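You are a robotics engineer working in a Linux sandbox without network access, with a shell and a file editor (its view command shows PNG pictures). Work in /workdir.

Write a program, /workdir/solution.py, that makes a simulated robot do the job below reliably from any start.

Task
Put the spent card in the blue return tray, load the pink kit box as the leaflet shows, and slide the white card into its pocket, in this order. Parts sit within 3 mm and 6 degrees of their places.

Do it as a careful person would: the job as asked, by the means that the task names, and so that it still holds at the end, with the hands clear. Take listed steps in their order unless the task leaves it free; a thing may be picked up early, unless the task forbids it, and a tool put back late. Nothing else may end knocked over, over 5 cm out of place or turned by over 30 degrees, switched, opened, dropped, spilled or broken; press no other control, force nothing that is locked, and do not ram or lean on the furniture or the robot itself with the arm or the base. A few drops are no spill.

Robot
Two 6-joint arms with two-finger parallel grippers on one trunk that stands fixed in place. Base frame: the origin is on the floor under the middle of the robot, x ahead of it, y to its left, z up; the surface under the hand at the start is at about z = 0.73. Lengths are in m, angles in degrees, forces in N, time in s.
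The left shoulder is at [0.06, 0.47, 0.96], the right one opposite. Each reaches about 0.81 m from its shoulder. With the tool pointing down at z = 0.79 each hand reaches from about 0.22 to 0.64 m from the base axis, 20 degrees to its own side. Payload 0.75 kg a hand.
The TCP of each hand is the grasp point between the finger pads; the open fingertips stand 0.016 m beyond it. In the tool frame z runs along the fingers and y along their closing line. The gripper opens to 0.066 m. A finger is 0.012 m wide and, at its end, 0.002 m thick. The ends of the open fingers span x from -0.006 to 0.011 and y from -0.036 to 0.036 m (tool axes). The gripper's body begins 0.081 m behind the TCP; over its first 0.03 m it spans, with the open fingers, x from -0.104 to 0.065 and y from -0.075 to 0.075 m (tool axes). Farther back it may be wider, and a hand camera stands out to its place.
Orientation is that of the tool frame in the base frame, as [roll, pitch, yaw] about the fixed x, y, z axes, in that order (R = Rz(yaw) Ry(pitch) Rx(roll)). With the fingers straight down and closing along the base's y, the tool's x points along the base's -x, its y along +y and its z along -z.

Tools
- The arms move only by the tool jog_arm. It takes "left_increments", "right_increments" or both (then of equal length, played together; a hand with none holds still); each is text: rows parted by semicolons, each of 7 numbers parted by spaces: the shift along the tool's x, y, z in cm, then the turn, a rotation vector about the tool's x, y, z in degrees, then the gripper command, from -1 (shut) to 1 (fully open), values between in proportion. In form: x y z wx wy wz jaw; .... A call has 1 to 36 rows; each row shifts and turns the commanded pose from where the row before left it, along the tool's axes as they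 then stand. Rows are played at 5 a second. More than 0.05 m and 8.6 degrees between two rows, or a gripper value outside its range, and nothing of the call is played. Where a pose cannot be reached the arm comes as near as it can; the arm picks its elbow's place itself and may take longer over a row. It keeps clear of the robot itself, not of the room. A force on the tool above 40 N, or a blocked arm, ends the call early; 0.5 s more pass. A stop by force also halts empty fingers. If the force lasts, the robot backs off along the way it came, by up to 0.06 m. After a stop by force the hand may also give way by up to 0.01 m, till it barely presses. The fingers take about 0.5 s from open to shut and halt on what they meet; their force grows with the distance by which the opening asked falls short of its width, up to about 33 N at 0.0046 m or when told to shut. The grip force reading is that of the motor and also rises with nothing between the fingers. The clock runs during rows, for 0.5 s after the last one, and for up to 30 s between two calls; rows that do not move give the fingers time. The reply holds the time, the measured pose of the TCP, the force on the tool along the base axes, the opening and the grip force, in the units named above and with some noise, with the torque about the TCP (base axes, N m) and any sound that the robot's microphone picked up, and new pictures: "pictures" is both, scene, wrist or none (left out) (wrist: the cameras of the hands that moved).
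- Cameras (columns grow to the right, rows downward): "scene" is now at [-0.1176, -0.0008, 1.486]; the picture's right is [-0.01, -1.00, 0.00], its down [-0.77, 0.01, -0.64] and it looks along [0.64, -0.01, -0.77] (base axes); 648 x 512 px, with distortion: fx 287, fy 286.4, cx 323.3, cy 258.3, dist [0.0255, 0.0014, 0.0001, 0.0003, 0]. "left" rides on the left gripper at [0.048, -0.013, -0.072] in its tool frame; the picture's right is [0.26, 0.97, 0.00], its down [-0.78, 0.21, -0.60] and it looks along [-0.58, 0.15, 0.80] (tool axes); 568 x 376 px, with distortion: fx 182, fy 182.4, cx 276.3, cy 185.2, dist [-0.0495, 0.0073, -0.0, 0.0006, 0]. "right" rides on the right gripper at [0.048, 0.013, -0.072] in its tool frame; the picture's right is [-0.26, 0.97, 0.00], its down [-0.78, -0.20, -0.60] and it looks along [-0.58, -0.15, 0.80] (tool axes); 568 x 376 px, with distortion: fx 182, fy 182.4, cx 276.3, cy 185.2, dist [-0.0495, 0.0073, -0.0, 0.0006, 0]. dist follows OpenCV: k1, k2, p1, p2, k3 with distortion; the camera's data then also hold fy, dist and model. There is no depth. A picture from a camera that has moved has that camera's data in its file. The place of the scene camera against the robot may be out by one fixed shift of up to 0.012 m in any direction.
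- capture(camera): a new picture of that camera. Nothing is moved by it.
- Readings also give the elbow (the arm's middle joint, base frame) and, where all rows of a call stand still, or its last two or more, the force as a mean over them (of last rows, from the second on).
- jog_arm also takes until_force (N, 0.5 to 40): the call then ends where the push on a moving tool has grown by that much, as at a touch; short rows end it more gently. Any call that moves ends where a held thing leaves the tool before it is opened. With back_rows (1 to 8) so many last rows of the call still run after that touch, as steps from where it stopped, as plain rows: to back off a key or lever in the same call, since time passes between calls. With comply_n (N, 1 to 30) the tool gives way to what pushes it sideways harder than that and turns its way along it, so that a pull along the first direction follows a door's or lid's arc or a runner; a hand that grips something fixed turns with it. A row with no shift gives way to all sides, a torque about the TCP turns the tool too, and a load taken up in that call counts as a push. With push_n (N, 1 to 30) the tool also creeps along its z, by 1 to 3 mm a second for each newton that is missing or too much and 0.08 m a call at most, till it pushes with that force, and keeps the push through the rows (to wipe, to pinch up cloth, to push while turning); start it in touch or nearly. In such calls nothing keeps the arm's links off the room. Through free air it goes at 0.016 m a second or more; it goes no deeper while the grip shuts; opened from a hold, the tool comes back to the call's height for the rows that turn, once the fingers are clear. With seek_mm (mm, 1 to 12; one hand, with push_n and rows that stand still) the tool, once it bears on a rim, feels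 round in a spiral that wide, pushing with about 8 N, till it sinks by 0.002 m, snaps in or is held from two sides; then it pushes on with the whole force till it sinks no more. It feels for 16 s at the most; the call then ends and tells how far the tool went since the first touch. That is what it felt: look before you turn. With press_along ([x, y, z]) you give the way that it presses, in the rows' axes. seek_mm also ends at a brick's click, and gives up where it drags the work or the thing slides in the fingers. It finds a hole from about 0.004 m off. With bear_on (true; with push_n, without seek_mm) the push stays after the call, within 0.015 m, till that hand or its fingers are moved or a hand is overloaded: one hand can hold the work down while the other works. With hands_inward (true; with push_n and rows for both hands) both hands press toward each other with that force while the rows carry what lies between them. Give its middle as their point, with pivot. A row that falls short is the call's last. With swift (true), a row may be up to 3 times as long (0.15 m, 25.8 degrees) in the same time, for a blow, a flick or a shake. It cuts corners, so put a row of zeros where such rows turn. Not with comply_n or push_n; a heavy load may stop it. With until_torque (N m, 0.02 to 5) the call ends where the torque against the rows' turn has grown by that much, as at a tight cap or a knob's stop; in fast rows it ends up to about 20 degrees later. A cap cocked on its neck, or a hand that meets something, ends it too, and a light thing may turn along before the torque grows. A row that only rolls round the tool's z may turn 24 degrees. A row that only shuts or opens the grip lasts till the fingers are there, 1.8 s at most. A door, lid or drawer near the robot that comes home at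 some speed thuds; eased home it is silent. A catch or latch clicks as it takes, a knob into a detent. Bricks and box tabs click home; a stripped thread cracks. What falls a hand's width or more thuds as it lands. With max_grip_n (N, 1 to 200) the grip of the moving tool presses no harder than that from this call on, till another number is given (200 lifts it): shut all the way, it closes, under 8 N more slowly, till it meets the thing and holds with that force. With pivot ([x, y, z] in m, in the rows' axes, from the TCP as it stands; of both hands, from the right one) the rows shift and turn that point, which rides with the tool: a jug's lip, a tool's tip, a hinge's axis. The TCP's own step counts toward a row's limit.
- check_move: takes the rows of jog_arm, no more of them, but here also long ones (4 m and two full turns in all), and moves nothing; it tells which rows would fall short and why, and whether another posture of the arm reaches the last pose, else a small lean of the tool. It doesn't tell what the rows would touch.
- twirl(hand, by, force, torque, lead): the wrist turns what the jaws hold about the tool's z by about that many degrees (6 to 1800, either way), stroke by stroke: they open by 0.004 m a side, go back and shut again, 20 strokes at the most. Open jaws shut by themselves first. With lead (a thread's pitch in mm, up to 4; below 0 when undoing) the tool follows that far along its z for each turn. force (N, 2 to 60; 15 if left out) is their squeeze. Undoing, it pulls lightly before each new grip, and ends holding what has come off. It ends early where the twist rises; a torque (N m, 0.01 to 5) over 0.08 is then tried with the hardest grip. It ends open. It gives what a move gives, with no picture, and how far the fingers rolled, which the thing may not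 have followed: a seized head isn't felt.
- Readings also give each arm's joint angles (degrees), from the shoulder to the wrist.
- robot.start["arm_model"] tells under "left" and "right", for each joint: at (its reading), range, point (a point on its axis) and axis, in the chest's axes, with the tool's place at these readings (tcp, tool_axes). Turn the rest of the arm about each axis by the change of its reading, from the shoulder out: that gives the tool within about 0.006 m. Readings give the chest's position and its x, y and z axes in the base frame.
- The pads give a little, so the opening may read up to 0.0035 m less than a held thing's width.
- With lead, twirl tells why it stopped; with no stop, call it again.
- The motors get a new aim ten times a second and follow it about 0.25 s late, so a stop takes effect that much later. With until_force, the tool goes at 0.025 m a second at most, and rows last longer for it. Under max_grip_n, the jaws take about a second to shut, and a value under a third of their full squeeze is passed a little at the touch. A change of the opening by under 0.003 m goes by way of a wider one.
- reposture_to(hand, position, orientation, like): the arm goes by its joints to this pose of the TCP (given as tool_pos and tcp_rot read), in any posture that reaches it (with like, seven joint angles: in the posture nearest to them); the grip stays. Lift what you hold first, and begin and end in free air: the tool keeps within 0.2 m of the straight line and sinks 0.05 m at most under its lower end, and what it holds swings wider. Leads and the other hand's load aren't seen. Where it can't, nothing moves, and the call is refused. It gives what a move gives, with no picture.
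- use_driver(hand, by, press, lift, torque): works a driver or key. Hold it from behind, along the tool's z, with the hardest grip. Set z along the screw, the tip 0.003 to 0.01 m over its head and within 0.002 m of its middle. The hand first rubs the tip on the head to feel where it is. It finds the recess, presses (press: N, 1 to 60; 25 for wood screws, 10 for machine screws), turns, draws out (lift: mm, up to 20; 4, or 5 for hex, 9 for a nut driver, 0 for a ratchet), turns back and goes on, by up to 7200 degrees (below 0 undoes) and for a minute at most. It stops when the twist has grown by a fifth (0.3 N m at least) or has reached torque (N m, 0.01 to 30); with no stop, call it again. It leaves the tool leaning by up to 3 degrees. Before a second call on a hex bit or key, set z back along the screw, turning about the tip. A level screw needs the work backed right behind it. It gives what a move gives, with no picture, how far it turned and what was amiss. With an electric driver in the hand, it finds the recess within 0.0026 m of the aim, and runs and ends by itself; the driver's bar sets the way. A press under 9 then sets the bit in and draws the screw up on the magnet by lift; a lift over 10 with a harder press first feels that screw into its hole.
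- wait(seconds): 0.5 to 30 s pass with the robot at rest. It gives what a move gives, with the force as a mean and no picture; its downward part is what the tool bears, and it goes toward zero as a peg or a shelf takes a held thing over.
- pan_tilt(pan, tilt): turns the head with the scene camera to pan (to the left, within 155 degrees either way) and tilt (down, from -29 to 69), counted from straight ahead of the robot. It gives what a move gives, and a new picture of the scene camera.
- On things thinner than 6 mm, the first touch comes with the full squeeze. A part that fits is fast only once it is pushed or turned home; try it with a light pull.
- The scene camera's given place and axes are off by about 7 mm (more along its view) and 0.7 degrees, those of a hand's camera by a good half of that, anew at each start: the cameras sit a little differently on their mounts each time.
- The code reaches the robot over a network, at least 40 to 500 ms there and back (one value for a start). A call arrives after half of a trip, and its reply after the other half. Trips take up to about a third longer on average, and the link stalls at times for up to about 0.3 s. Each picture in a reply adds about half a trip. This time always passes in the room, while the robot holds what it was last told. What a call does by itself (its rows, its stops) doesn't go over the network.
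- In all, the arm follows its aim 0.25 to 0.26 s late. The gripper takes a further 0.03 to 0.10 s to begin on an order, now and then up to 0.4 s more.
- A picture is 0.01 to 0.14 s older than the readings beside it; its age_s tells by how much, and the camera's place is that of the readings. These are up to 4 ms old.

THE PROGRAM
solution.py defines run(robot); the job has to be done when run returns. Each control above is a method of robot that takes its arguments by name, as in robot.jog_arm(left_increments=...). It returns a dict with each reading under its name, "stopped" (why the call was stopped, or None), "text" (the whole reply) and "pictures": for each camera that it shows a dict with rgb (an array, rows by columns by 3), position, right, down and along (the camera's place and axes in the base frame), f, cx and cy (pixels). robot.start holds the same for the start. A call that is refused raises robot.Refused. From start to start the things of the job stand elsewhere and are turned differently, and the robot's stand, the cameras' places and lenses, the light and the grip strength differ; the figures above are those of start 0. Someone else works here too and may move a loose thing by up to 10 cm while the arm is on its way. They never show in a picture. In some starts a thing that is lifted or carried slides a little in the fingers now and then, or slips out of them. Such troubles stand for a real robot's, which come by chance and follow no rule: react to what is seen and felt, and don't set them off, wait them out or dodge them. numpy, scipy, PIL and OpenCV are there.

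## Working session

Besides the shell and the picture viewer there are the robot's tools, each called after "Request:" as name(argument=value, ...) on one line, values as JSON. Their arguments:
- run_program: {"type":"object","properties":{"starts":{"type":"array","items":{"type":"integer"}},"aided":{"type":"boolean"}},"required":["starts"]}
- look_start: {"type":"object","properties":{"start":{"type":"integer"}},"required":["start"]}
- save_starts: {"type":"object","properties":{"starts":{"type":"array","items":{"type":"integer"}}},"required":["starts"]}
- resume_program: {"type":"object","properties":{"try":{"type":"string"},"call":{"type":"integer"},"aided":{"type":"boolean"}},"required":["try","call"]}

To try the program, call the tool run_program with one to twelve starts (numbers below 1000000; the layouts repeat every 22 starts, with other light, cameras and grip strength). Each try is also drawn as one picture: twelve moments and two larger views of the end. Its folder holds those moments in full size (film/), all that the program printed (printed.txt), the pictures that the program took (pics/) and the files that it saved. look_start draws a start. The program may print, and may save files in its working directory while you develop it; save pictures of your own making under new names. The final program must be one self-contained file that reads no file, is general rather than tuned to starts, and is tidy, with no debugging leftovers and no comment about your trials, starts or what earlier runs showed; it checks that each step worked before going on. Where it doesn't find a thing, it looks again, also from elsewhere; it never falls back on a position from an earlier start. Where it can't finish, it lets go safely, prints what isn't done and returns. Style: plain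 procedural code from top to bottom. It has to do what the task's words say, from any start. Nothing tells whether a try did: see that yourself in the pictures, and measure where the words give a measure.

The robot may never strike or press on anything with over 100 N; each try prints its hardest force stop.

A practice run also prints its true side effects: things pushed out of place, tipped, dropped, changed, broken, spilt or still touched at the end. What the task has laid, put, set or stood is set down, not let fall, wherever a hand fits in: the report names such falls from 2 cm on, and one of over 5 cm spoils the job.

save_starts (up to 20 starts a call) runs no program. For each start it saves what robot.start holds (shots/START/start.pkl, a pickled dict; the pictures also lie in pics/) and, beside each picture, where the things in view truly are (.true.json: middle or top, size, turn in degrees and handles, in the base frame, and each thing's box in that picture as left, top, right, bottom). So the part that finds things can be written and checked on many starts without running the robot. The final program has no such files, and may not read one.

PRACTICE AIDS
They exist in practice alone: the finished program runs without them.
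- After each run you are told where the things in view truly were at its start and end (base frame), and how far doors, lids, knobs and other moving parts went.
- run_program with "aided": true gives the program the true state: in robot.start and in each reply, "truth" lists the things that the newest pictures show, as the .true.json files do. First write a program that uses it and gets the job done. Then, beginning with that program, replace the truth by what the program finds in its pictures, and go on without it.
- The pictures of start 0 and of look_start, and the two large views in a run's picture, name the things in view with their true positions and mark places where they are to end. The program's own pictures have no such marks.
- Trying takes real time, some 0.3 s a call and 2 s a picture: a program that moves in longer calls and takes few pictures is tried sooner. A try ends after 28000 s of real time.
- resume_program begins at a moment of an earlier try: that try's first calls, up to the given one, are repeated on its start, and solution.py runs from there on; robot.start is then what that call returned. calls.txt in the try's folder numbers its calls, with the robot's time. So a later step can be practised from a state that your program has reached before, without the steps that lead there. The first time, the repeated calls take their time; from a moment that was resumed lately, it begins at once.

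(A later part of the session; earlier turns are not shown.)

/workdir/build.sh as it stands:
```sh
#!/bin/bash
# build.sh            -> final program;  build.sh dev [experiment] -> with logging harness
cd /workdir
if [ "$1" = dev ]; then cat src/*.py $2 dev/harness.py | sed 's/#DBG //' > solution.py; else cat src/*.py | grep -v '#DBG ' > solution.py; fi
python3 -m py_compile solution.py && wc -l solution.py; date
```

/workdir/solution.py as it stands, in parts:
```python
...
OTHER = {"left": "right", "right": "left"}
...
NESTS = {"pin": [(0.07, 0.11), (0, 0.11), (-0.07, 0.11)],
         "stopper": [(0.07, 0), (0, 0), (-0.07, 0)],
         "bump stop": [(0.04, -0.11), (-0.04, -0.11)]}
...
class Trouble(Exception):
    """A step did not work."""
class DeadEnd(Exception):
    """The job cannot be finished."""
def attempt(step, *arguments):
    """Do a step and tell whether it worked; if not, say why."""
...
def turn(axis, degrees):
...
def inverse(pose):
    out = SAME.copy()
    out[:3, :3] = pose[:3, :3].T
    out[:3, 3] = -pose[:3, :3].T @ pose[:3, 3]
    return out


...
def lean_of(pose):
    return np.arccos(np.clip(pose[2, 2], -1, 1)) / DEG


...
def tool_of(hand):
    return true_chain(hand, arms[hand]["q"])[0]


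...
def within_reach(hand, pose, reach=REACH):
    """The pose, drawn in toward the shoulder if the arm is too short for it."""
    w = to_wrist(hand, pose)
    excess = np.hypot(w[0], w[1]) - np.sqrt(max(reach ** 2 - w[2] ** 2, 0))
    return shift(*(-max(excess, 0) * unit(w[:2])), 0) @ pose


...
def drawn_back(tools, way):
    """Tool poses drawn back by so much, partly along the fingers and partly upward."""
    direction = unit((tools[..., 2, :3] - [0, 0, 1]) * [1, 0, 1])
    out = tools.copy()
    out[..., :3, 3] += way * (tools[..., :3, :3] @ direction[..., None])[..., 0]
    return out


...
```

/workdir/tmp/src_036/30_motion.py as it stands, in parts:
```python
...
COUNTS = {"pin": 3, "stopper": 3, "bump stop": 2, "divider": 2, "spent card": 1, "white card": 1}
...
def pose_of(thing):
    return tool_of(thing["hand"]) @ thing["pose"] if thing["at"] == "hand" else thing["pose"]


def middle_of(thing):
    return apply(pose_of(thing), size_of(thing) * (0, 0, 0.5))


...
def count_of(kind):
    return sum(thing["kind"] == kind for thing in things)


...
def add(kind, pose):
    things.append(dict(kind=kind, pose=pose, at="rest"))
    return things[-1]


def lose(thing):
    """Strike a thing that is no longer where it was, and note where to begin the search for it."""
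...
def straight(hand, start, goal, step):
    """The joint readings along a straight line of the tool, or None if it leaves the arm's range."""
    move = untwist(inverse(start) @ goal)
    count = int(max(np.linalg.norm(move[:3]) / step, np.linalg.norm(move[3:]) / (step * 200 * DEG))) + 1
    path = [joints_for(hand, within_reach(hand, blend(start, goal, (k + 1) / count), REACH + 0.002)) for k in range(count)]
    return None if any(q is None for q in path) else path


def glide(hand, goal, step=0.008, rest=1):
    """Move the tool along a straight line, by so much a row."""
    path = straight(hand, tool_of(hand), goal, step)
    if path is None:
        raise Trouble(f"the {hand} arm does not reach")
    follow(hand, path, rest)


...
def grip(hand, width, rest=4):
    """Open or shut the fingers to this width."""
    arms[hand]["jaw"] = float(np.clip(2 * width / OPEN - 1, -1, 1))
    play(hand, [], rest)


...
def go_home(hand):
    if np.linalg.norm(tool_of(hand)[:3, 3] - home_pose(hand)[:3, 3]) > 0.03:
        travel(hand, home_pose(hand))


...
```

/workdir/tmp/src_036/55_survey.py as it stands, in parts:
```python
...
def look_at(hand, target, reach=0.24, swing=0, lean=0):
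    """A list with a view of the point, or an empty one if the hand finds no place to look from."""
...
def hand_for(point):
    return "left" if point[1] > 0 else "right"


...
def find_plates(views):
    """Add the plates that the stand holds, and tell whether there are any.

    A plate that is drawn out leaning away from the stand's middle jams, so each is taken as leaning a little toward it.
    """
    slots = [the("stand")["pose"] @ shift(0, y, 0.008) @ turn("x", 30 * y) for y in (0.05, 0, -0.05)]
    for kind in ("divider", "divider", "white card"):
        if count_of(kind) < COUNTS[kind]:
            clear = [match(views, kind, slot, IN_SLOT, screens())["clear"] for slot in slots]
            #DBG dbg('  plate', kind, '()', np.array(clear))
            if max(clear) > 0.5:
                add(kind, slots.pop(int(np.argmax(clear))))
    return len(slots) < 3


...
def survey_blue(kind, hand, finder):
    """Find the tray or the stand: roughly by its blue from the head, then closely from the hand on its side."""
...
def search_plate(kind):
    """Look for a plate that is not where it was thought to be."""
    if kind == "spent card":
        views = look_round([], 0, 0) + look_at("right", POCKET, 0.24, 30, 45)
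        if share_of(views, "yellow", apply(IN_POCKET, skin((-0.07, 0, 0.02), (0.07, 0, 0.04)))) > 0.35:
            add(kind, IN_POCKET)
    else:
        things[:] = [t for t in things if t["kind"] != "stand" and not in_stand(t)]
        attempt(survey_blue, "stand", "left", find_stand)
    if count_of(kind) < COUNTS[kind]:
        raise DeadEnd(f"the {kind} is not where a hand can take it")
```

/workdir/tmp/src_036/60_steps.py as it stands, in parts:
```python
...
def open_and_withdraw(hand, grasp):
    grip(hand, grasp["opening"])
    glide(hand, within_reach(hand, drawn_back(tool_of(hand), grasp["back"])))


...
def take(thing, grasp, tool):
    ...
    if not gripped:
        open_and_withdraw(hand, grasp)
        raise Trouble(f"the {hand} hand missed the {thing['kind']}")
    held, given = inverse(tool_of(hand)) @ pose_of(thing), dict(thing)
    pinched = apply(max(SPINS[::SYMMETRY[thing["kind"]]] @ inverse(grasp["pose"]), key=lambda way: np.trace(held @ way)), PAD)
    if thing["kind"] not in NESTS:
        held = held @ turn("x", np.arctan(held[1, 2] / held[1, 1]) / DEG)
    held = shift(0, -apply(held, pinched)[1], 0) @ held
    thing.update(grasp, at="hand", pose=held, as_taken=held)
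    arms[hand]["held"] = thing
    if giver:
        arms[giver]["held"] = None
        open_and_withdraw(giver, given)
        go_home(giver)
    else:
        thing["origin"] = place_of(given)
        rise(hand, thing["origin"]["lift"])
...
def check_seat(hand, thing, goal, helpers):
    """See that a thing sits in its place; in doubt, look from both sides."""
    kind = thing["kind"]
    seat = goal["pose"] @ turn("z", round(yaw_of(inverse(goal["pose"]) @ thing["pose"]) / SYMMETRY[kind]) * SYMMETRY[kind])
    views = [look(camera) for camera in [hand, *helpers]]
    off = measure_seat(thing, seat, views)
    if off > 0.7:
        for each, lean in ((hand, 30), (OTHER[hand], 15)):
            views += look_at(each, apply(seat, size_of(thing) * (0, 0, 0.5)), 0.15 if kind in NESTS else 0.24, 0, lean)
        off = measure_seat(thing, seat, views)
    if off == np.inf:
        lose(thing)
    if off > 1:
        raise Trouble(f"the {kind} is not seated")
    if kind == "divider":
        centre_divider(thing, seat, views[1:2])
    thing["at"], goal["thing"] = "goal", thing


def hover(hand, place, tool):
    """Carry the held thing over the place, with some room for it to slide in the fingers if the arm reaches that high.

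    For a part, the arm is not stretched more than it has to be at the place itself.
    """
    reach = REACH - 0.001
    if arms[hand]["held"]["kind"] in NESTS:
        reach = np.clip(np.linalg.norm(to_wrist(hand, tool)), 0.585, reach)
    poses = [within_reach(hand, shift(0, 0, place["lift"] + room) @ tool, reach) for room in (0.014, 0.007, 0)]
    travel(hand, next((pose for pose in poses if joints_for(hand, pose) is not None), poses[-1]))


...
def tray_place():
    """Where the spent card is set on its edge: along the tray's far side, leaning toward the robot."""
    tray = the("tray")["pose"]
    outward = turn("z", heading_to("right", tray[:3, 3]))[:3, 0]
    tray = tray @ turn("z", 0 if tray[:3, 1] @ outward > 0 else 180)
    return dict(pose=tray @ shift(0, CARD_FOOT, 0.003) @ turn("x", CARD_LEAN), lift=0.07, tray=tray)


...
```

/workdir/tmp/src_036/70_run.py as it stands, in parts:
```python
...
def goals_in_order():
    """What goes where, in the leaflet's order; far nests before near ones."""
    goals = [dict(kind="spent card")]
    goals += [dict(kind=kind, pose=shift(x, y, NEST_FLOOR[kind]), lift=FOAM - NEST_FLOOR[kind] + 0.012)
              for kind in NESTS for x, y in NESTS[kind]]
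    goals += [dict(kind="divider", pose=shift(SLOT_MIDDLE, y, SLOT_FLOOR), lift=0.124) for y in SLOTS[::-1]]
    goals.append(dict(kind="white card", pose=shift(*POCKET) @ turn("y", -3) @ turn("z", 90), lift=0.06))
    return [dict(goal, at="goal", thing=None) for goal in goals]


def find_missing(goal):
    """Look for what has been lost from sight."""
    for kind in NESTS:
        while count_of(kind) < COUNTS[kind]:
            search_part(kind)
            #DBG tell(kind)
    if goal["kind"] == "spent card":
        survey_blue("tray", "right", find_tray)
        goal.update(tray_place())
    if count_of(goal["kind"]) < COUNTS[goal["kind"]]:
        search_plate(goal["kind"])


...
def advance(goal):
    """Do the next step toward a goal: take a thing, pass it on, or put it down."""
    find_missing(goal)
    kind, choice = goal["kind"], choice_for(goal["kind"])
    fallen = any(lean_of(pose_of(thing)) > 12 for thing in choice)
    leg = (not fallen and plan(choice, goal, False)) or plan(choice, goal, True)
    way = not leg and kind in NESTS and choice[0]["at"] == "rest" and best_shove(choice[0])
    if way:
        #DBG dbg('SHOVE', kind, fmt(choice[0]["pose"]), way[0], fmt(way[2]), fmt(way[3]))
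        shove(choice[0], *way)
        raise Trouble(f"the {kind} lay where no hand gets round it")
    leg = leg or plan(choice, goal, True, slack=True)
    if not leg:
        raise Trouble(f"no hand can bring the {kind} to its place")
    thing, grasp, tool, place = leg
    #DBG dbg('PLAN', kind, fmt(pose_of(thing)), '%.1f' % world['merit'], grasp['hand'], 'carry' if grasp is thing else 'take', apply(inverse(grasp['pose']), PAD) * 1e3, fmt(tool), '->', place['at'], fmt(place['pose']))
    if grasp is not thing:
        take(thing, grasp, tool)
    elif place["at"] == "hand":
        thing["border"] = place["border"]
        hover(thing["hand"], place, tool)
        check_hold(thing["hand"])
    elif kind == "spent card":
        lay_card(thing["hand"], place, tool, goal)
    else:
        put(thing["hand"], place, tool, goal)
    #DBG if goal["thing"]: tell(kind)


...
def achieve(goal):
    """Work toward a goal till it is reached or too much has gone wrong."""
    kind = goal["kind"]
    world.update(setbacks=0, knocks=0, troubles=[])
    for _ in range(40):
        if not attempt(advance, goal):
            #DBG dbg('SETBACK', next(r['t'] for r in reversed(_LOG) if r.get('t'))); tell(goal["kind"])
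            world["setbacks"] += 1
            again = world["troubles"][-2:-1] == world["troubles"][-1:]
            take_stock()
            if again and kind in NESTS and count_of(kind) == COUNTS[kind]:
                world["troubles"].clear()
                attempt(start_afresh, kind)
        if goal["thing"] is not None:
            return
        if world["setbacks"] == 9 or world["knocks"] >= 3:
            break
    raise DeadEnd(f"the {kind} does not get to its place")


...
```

View /workdir/tmp/a.png

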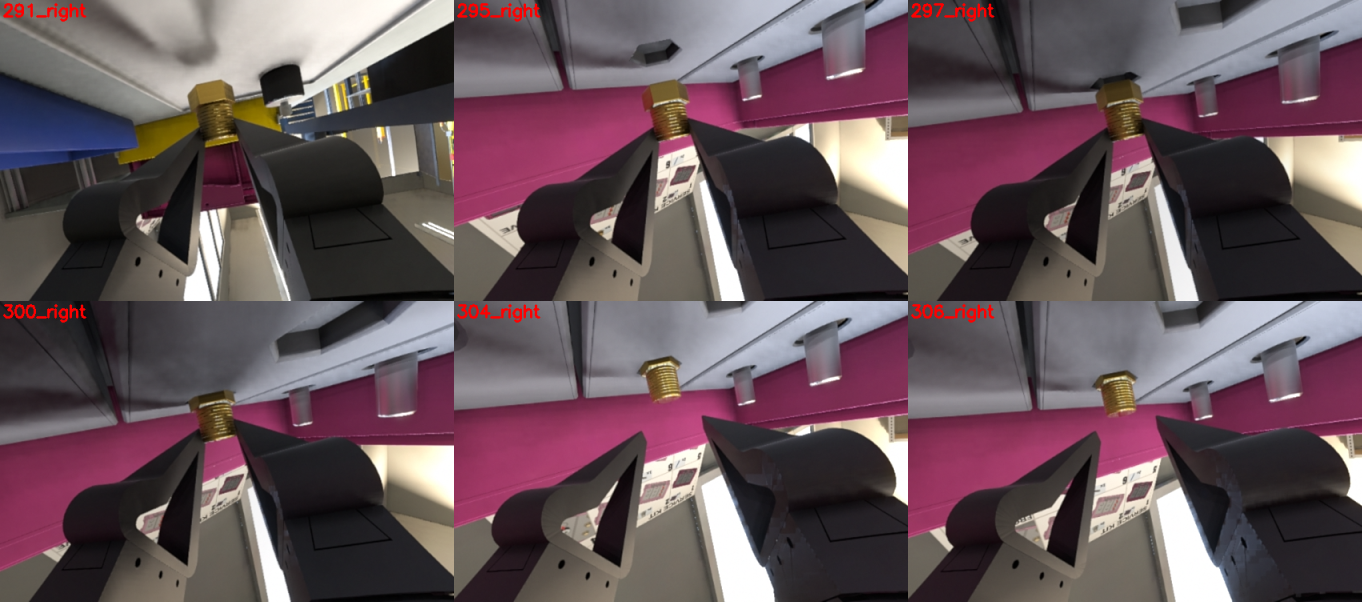

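```bash
cd /workdir; python3 - <<'E'
def sub(f,a,b,n=1):
    s=open(f).read(); assert s.count(a)==n,(f,a,s.count(a)); open(f,'w').write(s.replace(a,b))
sub('src/60_steps.py','''    grip(hand, grasp["opening"])
    glide(hand, within_reach(hand, drawn_back(tool_of(hand), grasp["back"])))
''','''    """Let go and draw back. At the end of a joint's range, the hand tips a little on the way."""
    grip(hand, grasp["opening"])
    tool = tool_of(hand)
    ends = [within_reach(hand, drawn_back(tool, grasp["back"]) @ turn("y", tip)) for tip in (0, 3, -3, 6, -6)]
    glide(hand, next((end for end in ends if straight(hand, tool, end, 0.008)), ends[0]))
''')
sub('src/60_steps.py','thing.update(grasp, at="hand", pose=held, as_taken=held)','thing.update(grasp, at="hand", pose=held, as_taken=held, judged=False)')
sub('src/30_motion.py','things.append(dict(kind=kind, pose=pose, at="rest"))','things.append(dict(kind=kind, pose=pose, at="rest", judged=False))')
sub('src/60_steps.py','''    kind = thing["kind"]
    seat = goal["pose"] @''','''    kind, thing["judged"] = thing["kind"], True
    seat = goal["pose"] @''')
sub('src/60_steps.py','''def hover(hand, place, tool):''','''def may_be_seated(thing, goal):
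    """A thing that was let go or has slipped out over its place may sit there already."""
    miss = inverse(goal["pose"]) @ pose_of(thing)
    return thing["at"] == "rest" and not thing["judged"] and np.linalg.norm(miss[:2, 3]) < 0.006 and lean_of(miss) < 8


def look_at_seat(thing, goal):
    hand = hand_for(middle_of(thing))
    go_home(OTHER[hand])
    look_at(hand, middle_of(thing), 0.15 if thing["kind"] in NESTS else 0.24, 0, 45)
    check_seat(hand, thing, goal, [])


def hover(hand, place, tool):''')
sub('src/55_survey.py','''    """Look for a plate that is not where it was thought to be."""''','''    """Look for a plate where it stood at first, and tell whether it is there."""''')
sub('src/55_survey.py','''    if count_of(kind) < COUNTS[kind]:
        raise DeadEnd(f"the {kind} is not where a hand can take it")
''','''    return count_of(kind) == COUNTS[kind]
''')
sub('src/70_run.py','''    """Look for what has been lost from sight."""''','''    """Look for what has been lost from sight. The last place to look for a plate is its goal."""''')
sub('src/70_run.py','''    if goal["kind"] == "spent card":
        survey_blue("tray", "right", find_tray)
        goal.update(tray_place())
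    if count_of(goal["kind"]) < COUNTS[goal["kind"]]:
        search_plate(goal["kind"])
''','''    kind = goal["kind"]
    if kind == "spent card":
        survey_blue("tray", "right", find_tray)
        goal.update(tray_place())
    if count_of(kind) < COUNTS[kind] and not search_plate(kind):
        if kind == "spent card" or goal["searched"]:
            raise DeadEnd(f"the {kind} is not where a hand can take it")
        goal["searched"] = True
        add(kind, goal["pose"])
''')
sub('src/70_run.py','dict(goal, at="goal", thing=None)','dict(goal, at="goal", thing=None, searched=False)')
sub('src/70_run.py','''    fallen = any(''','''    for thing in choice:
        if may_be_seated(thing, goal):
            return look_at_seat(thing, goal)
    fallen = any(''')
E
cat > dev/e18.py <<'E'
# experiment: the first thing of each kind is forgotten once it is let go; empty seats are checked for phantoms
_check_seat, _achieve, _advance, _done = check_seat, achieve, advance, set()
def check_seat(hand, thing, goal, helpers):
    if thing["kind"] not in _done and "as_taken" in thing:
        _done.add(thing["kind"]); lose(thing); raise Trouble("TEST forgot the " + thing["kind"])
    _check_seat(hand, thing, goal, helpers)
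    print("TEST seated", thing["kind"], "as_taken" in thing)
def achieve(goal):
    if goal["kind"] in ("divider", "white card"):
        t = add(goal["kind"], goal["pose"]); attempt(look_at_seat, t, goal)
        print("TEST phantom", goal["kind"], t["at"], any(t is x for x in things)); lose(t); goal["thing"] = None
    _achieve(goal)
def advance(goal):
    if len(_LOG) > 900: raise DeadEnd("cap")
    _advance(goal)
E
./build.sh; python3 dev/lint.py; cp solution.py tmp/final_037cand.py; ./build.sh dev dev/e18.py
```

```text
2356 solution.py
unused ['run']
2446 solution.py
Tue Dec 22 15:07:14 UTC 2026
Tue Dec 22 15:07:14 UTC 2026
```

Request:
run_program(starts=[195,186], aided=true)

```text
start 195: the program ran to its end; ended at 1515 s after 788 calls; force stops 0; side effects: none; picture: runs/037_start195/film.png
truly, at the start (base frame, m): spent card middle [0.468, 0.0, 0.907], turned -90.0 degrees; blue return tray top [0.723, -0.372, 0.733], turned -102.0 degrees; divider middle [0.626, 0.356, 0.786], turned -85.0 degrees; divider middle [0.63, 0.307, 0.786], turned -85.0 degrees; flanged pin middle [0.414, -0.158, 0.755], turned -39.0 degrees; flanged pin middle [0.508, -0.427, 0.759], turned -157.0 degrees; flanged pin middle [0.373, -0.307, 0.755], turned -32.0 degrees; hex stopper middle [0.56, -0.237, 0.747], turned 128.0 degrees; hex stopper middle [0.41, -0.513, 0.747], turned -24.0 degrees; hex stopper middle [0.555, -0.365, 0.751], turned -37.0 degrees; bump stop middle [0.488, -0.305, 0.757], turned 156.0 degrees; bump stop middle [0.476, -0.537, 0.753], turned -4.0 degrees; order card middle [0.635, 0.256, 0.775], turned 5.0 degrees; kit box middle [0.614, 0.0, 0.844], turned -90.0 degrees; picking tray middle [0.52, -0.365, 0.735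], turned -90.0 degrees
truly, at the end (base frame, m): spent card middle [0.731, -0.367, 0.735], turned -99.0 degrees; blue return tray top [0.721, -0.368, 0.733], turned -102.0 degrees; divider middle [0.62, -0.054, 0.852], turned 90.0 degrees; divider middle [0.62, 0.055, 0.852], turned -90.0 degrees; flanged pin middle [0.549, 0.111, 0.849], turned -30.0 degrees; flanged pin middle [0.689, 0.112, 0.849], turned -30.0 degrees; flanged pin middle [0.62, 0.112, 0.849], turned 129.0 degrees; hex stopper middle [0.62, 0.002, 0.844], turned 90.0 degrees; hex stopper middle [0.549, 0.001, 0.844], turned 150.0 degrees; hex stopper middle [0.69, 0.001, 0.844], turned -89.0 degrees; bump stop middle [0.661, -0.108, 0.847], turned 116.0 degrees; bump stop middle [0.58, -0.109, 0.847], turned -174.0 degrees; order card middle [0.468, -0.001, 0.907], turned -90.0 degrees; picking tray middle [0.52, -0.365, 0.735], turned -90.0 degrees

start 186: the program ran to its end; ended at 1246 s after 672 calls; force stops 0; side effects: none; picture: runs/037_start186/film.png
truly, at the start (base frame, m): spent card middle [0.368, 0.0, 0.907], turned -90.0 degrees; blue return tray top [0.704, -0.365, 0.733], turned -83.0 degrees; divider middle [0.529, 0.435, 0.786], turned -78.0 degrees; divider middle [0.54, 0.387, 0.786], turned -78.0 degrees; flanged pin middle [0.321, -0.504, 0.755], turned 17.0 degrees; flanged pin middle [0.404, -0.441, 0.759], turned 104.0 degrees; flanged pin middle [0.277, -0.309, 0.755], turned 166.0 degrees; hex stopper middle [0.289, -0.185, 0.747], turned 32.0 degrees; hex stopper middle [0.384, -0.281, 0.751], turned 7.0 degrees; hex stopper middle [0.39, -0.337, 0.751], turned 150.0 degrees; bump stop middle [0.593, -0.437, 0.753], turned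 110.0 degrees; bump stop middle [0.284, -0.43, 0.753], turned -102.0 degrees; order card middle [0.55, 0.337, 0.775], turned 12.0 degrees; kit box middle [0.514, 0.0, 0.844], turned -90.0 degrees
truly, at the end (base frame, m): spent card middle [0.714, -0.36, 0.735], turned -81.0 degrees; blue return tray top [0.704, -0.365, 0.733], turned -83.0 degrees; divider middle [0.521, 0.054, 0.852], turned -90.0 degrees; divider middle [0.521, -0.055, 0.852], turned 90.0 degrees; flanged pin middle [0.451, 0.109, 0.849], turned 175.0 degrees; flanged pin middle [0.591, 0.11, 0.849], turned -116.0 degrees; flanged pin middle [0.521, 0.11, 0.849], turned 68.0 degrees; hex stopper middle [0.591, -0.001, 0.844], turned 89.0 degrees; hex stopper middle [0.521, 0.001, 0.844], turned -30.0 degrees; hex stopper middle [0.451, 0.0, 0.844], turned -31.0 degrees; bump stop middle [0.561, -0.109, 0.847], turned 119.0 degrees; bump stop middle [0.481, -0.11, 0.847], turned -12.0 degrees; order card middle [0.366, 0.0, 0.907], turned -90.0 degrees; picking tray middle [0.42, -0.358, 0.735], turned -92.0 degrees; slotted stand middle [0.54, 0.386, 0.745], turned -78.0 degrees
```

```bash
cd /workdir; ./build.sh; cmp solution.py tmp/final_037cand.py; ls runs/037_start195; cat sb.sh; for s in 195 186; do echo == $s; grep -ah "TEST\|Setback\|Giving\|job is\|Not in" runs/037_start$s/*.txt | cut -c1-120; done
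```

```text
2356 solution.py
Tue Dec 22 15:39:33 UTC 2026
calls.txt
film
film.png
log.pkl
pics
printed.txt
solution.py
#!/bin/bash
# sb.sh run [start] : setbacks of each start of a run
for d in $(printf /workdir/runs/%03d_start$2* $1); do for f in $d/printed.txt; do echo "== $(basename $(dirname $f))"
awk '{ if (match($0,/^\[[0-9]+\]/)) n=substr($0,2,RLENGTH-2)+0; if ($0 ~ /SNAG/) s++; if ($0 ~ /^Setback|^Giving|^Not in|^The job|Error|^cpu/) { m=$0; sub(/^Setback: /,"",m); sub(/; the commanded.*/,"",m); sub(/\(the readings.*/,"",m); printf "%s%s %s | ", n, (s?" (" s " snags)":""), substr(m,1,110); s=0 } } END {print ""}' $f; done; done
== 195
Setback: TEST forgot the pin.
TEST seated pin False
TEST seated pin True
TEST seated pin True
Setback: TEST forgot the stopper.
Setback: the stopper lay where no hand gets round it.
Setback: the stopper lay where no hand gets round it.
TEST seated stopper False
TEST seated stopper True
TEST seated stopper True
Setback: TEST forgot the bump stop.
TEST seated bump stop False
TEST seated bump stop True
Setback: the divider is not seated.
TEST phantom divider rest True
Setback: TEST forgot the divider.
TEST seated divider False
Setback: the divider is not seated.
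TEST phantom divider rest True
TEST seated divider True
Setback: the white card is not seated.
TEST phantom white card rest True
Setback: TEST forgot the white card.
Setback: the stand is nowhere to be seen.
TEST seated white card False
The job is done.
== 186
Setback: TEST forgot the pin.
TEST seated pin False
TEST seated pin True
TEST seated pin True
Setback: TEST forgot the stopper.
TEST seated stopper False
Setback: the right arm stopped in row 8 (right hand): the held thing left the tool; the commanded pose is now the measur
TEST seated stopper True
Setback: the right arm stopped in row 9 (right hand): the held thing left the tool; the commanded pose is now the measur
TEST seated stopper True
Setback: TEST forgot the bump stop.
TEST seated bump stop False
TEST seated bump stop True
Setback: the divider is not seated.
TEST phantom divider rest True
Setback: TEST forgot the divider.
TEST seated divider False
Setback: the divider is not seated.
TEST phantom divider rest True
TEST seated divider True
Setback: the white card is not seated.
TEST phantom white card rest True
Setback: TEST forgot the white card.
Setback: the stand is nowhere to be seen.
TEST seated white card False
The job is done.
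```

```bash
cd /workdir; python3 - <<'E'
def sub(f,a,b,n=1):
    s=open(f).read(); assert s.count(a)==n,(f,a,s.count(a)); open(f,'w').write(s.replace(a,b))
sub('src/70_run.py','''        if kind == "spent card" or goal["searched"]:
            raise DeadEnd(f"the {kind} is not where a hand can take it")
        goal["searched"] = True
        add(kind, goal["pose"])
''','''        if kind == "spent card" or not attempt(look_at_seat, add(kind, goal["pose"]), goal):
            raise DeadEnd(f"the {kind} is not where a hand can take it")
''')
sub('src/70_run.py','dict(goal, at="goal", thing=None, searched=False)','dict(goal, at="goal", thing=None)')
sub('src/70_run.py','''    find_missing(goal)
    kind, choice''','''    find_missing(goal)
    if goal["thing"] is not None:
        return
    kind, choice''')
sub('src/70_run.py','''            return look_at_seat(thing, goal)
''','''            look_at_seat(thing, goal)
            return
''')
E
./build.sh; python3 dev/lint.py; python3 -m py_compile solution.py && cp solution.py tmp/final_038.py; mkdir -p tmp/src_038; cp src/* tmp/src_038/; grep -n "DBG\|dbg\|_LOG\|truth\|open(\|pickle\|TEST" solution.py; sed -n '/^def find_missing/,/^def take_stock/p' solution.py | head -42
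```

```text
2357 solution.py
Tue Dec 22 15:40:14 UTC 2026
unused ['run']
def find_missing(goal):
    """Look for what has been lost from sight. The last place to look for a plate is its goal."""
    for kind in NESTS:
        while count_of(kind) < COUNTS[kind]:
            search_part(kind)
    kind = goal["kind"]
    if kind == "spent card":
        survey_blue("tray", "right", find_tray)
        goal.update(tray_place())
    if count_of(kind) < COUNTS[kind] and not search_plate(kind):
        if kind == "spent card" or not attempt(look_at_seat, add(kind, goal["pose"]), goal):
            raise DeadEnd(f"the {kind} is not where a hand can take it")


def choice_for(kind):
    """The things of a kind to go on with: the one in a hand, else one that is in the way in the box, else any."""
    waiting = [thing for thing in things if thing["kind"] == kind and thing["at"] != "goal"]
    return [t for t in waiting if t["at"] == "hand"] or [t for t in waiting if at_box(t)] or waiting


def advance(goal):
    """Do the next step toward a goal: take a thing, pass it on, or put it down."""
    find_missing(goal)
    if goal["thing"] is not None:
        return
    kind, choice = goal["kind"], choice_for(goal["kind"])
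    for thing in choice:
        if may_be_seated(thing, goal):
            look_at_seat(thing, goal)
            return
    fallen = any(lean_of(pose_of(thing)) > 12 for thing in choice)
    leg = (not fallen and plan(choice, goal, False)) or plan(choice, goal, True)
    way = not leg and kind in NESTS and choice[0]["at"] == "rest" and best_shove(choice[0])
    if way:
        shove(choice[0], *way)
        raise Trouble(f"the {kind} lay where no hand gets round it")
    leg = leg or plan(choice, goal, True, slack=True)
    if not leg:
        raise Trouble(f"no hand can bring the {kind} to its place")
    thing, grasp, tool, place = leg
    if grasp is not thing:
        take(thing, grasp, tool)
```

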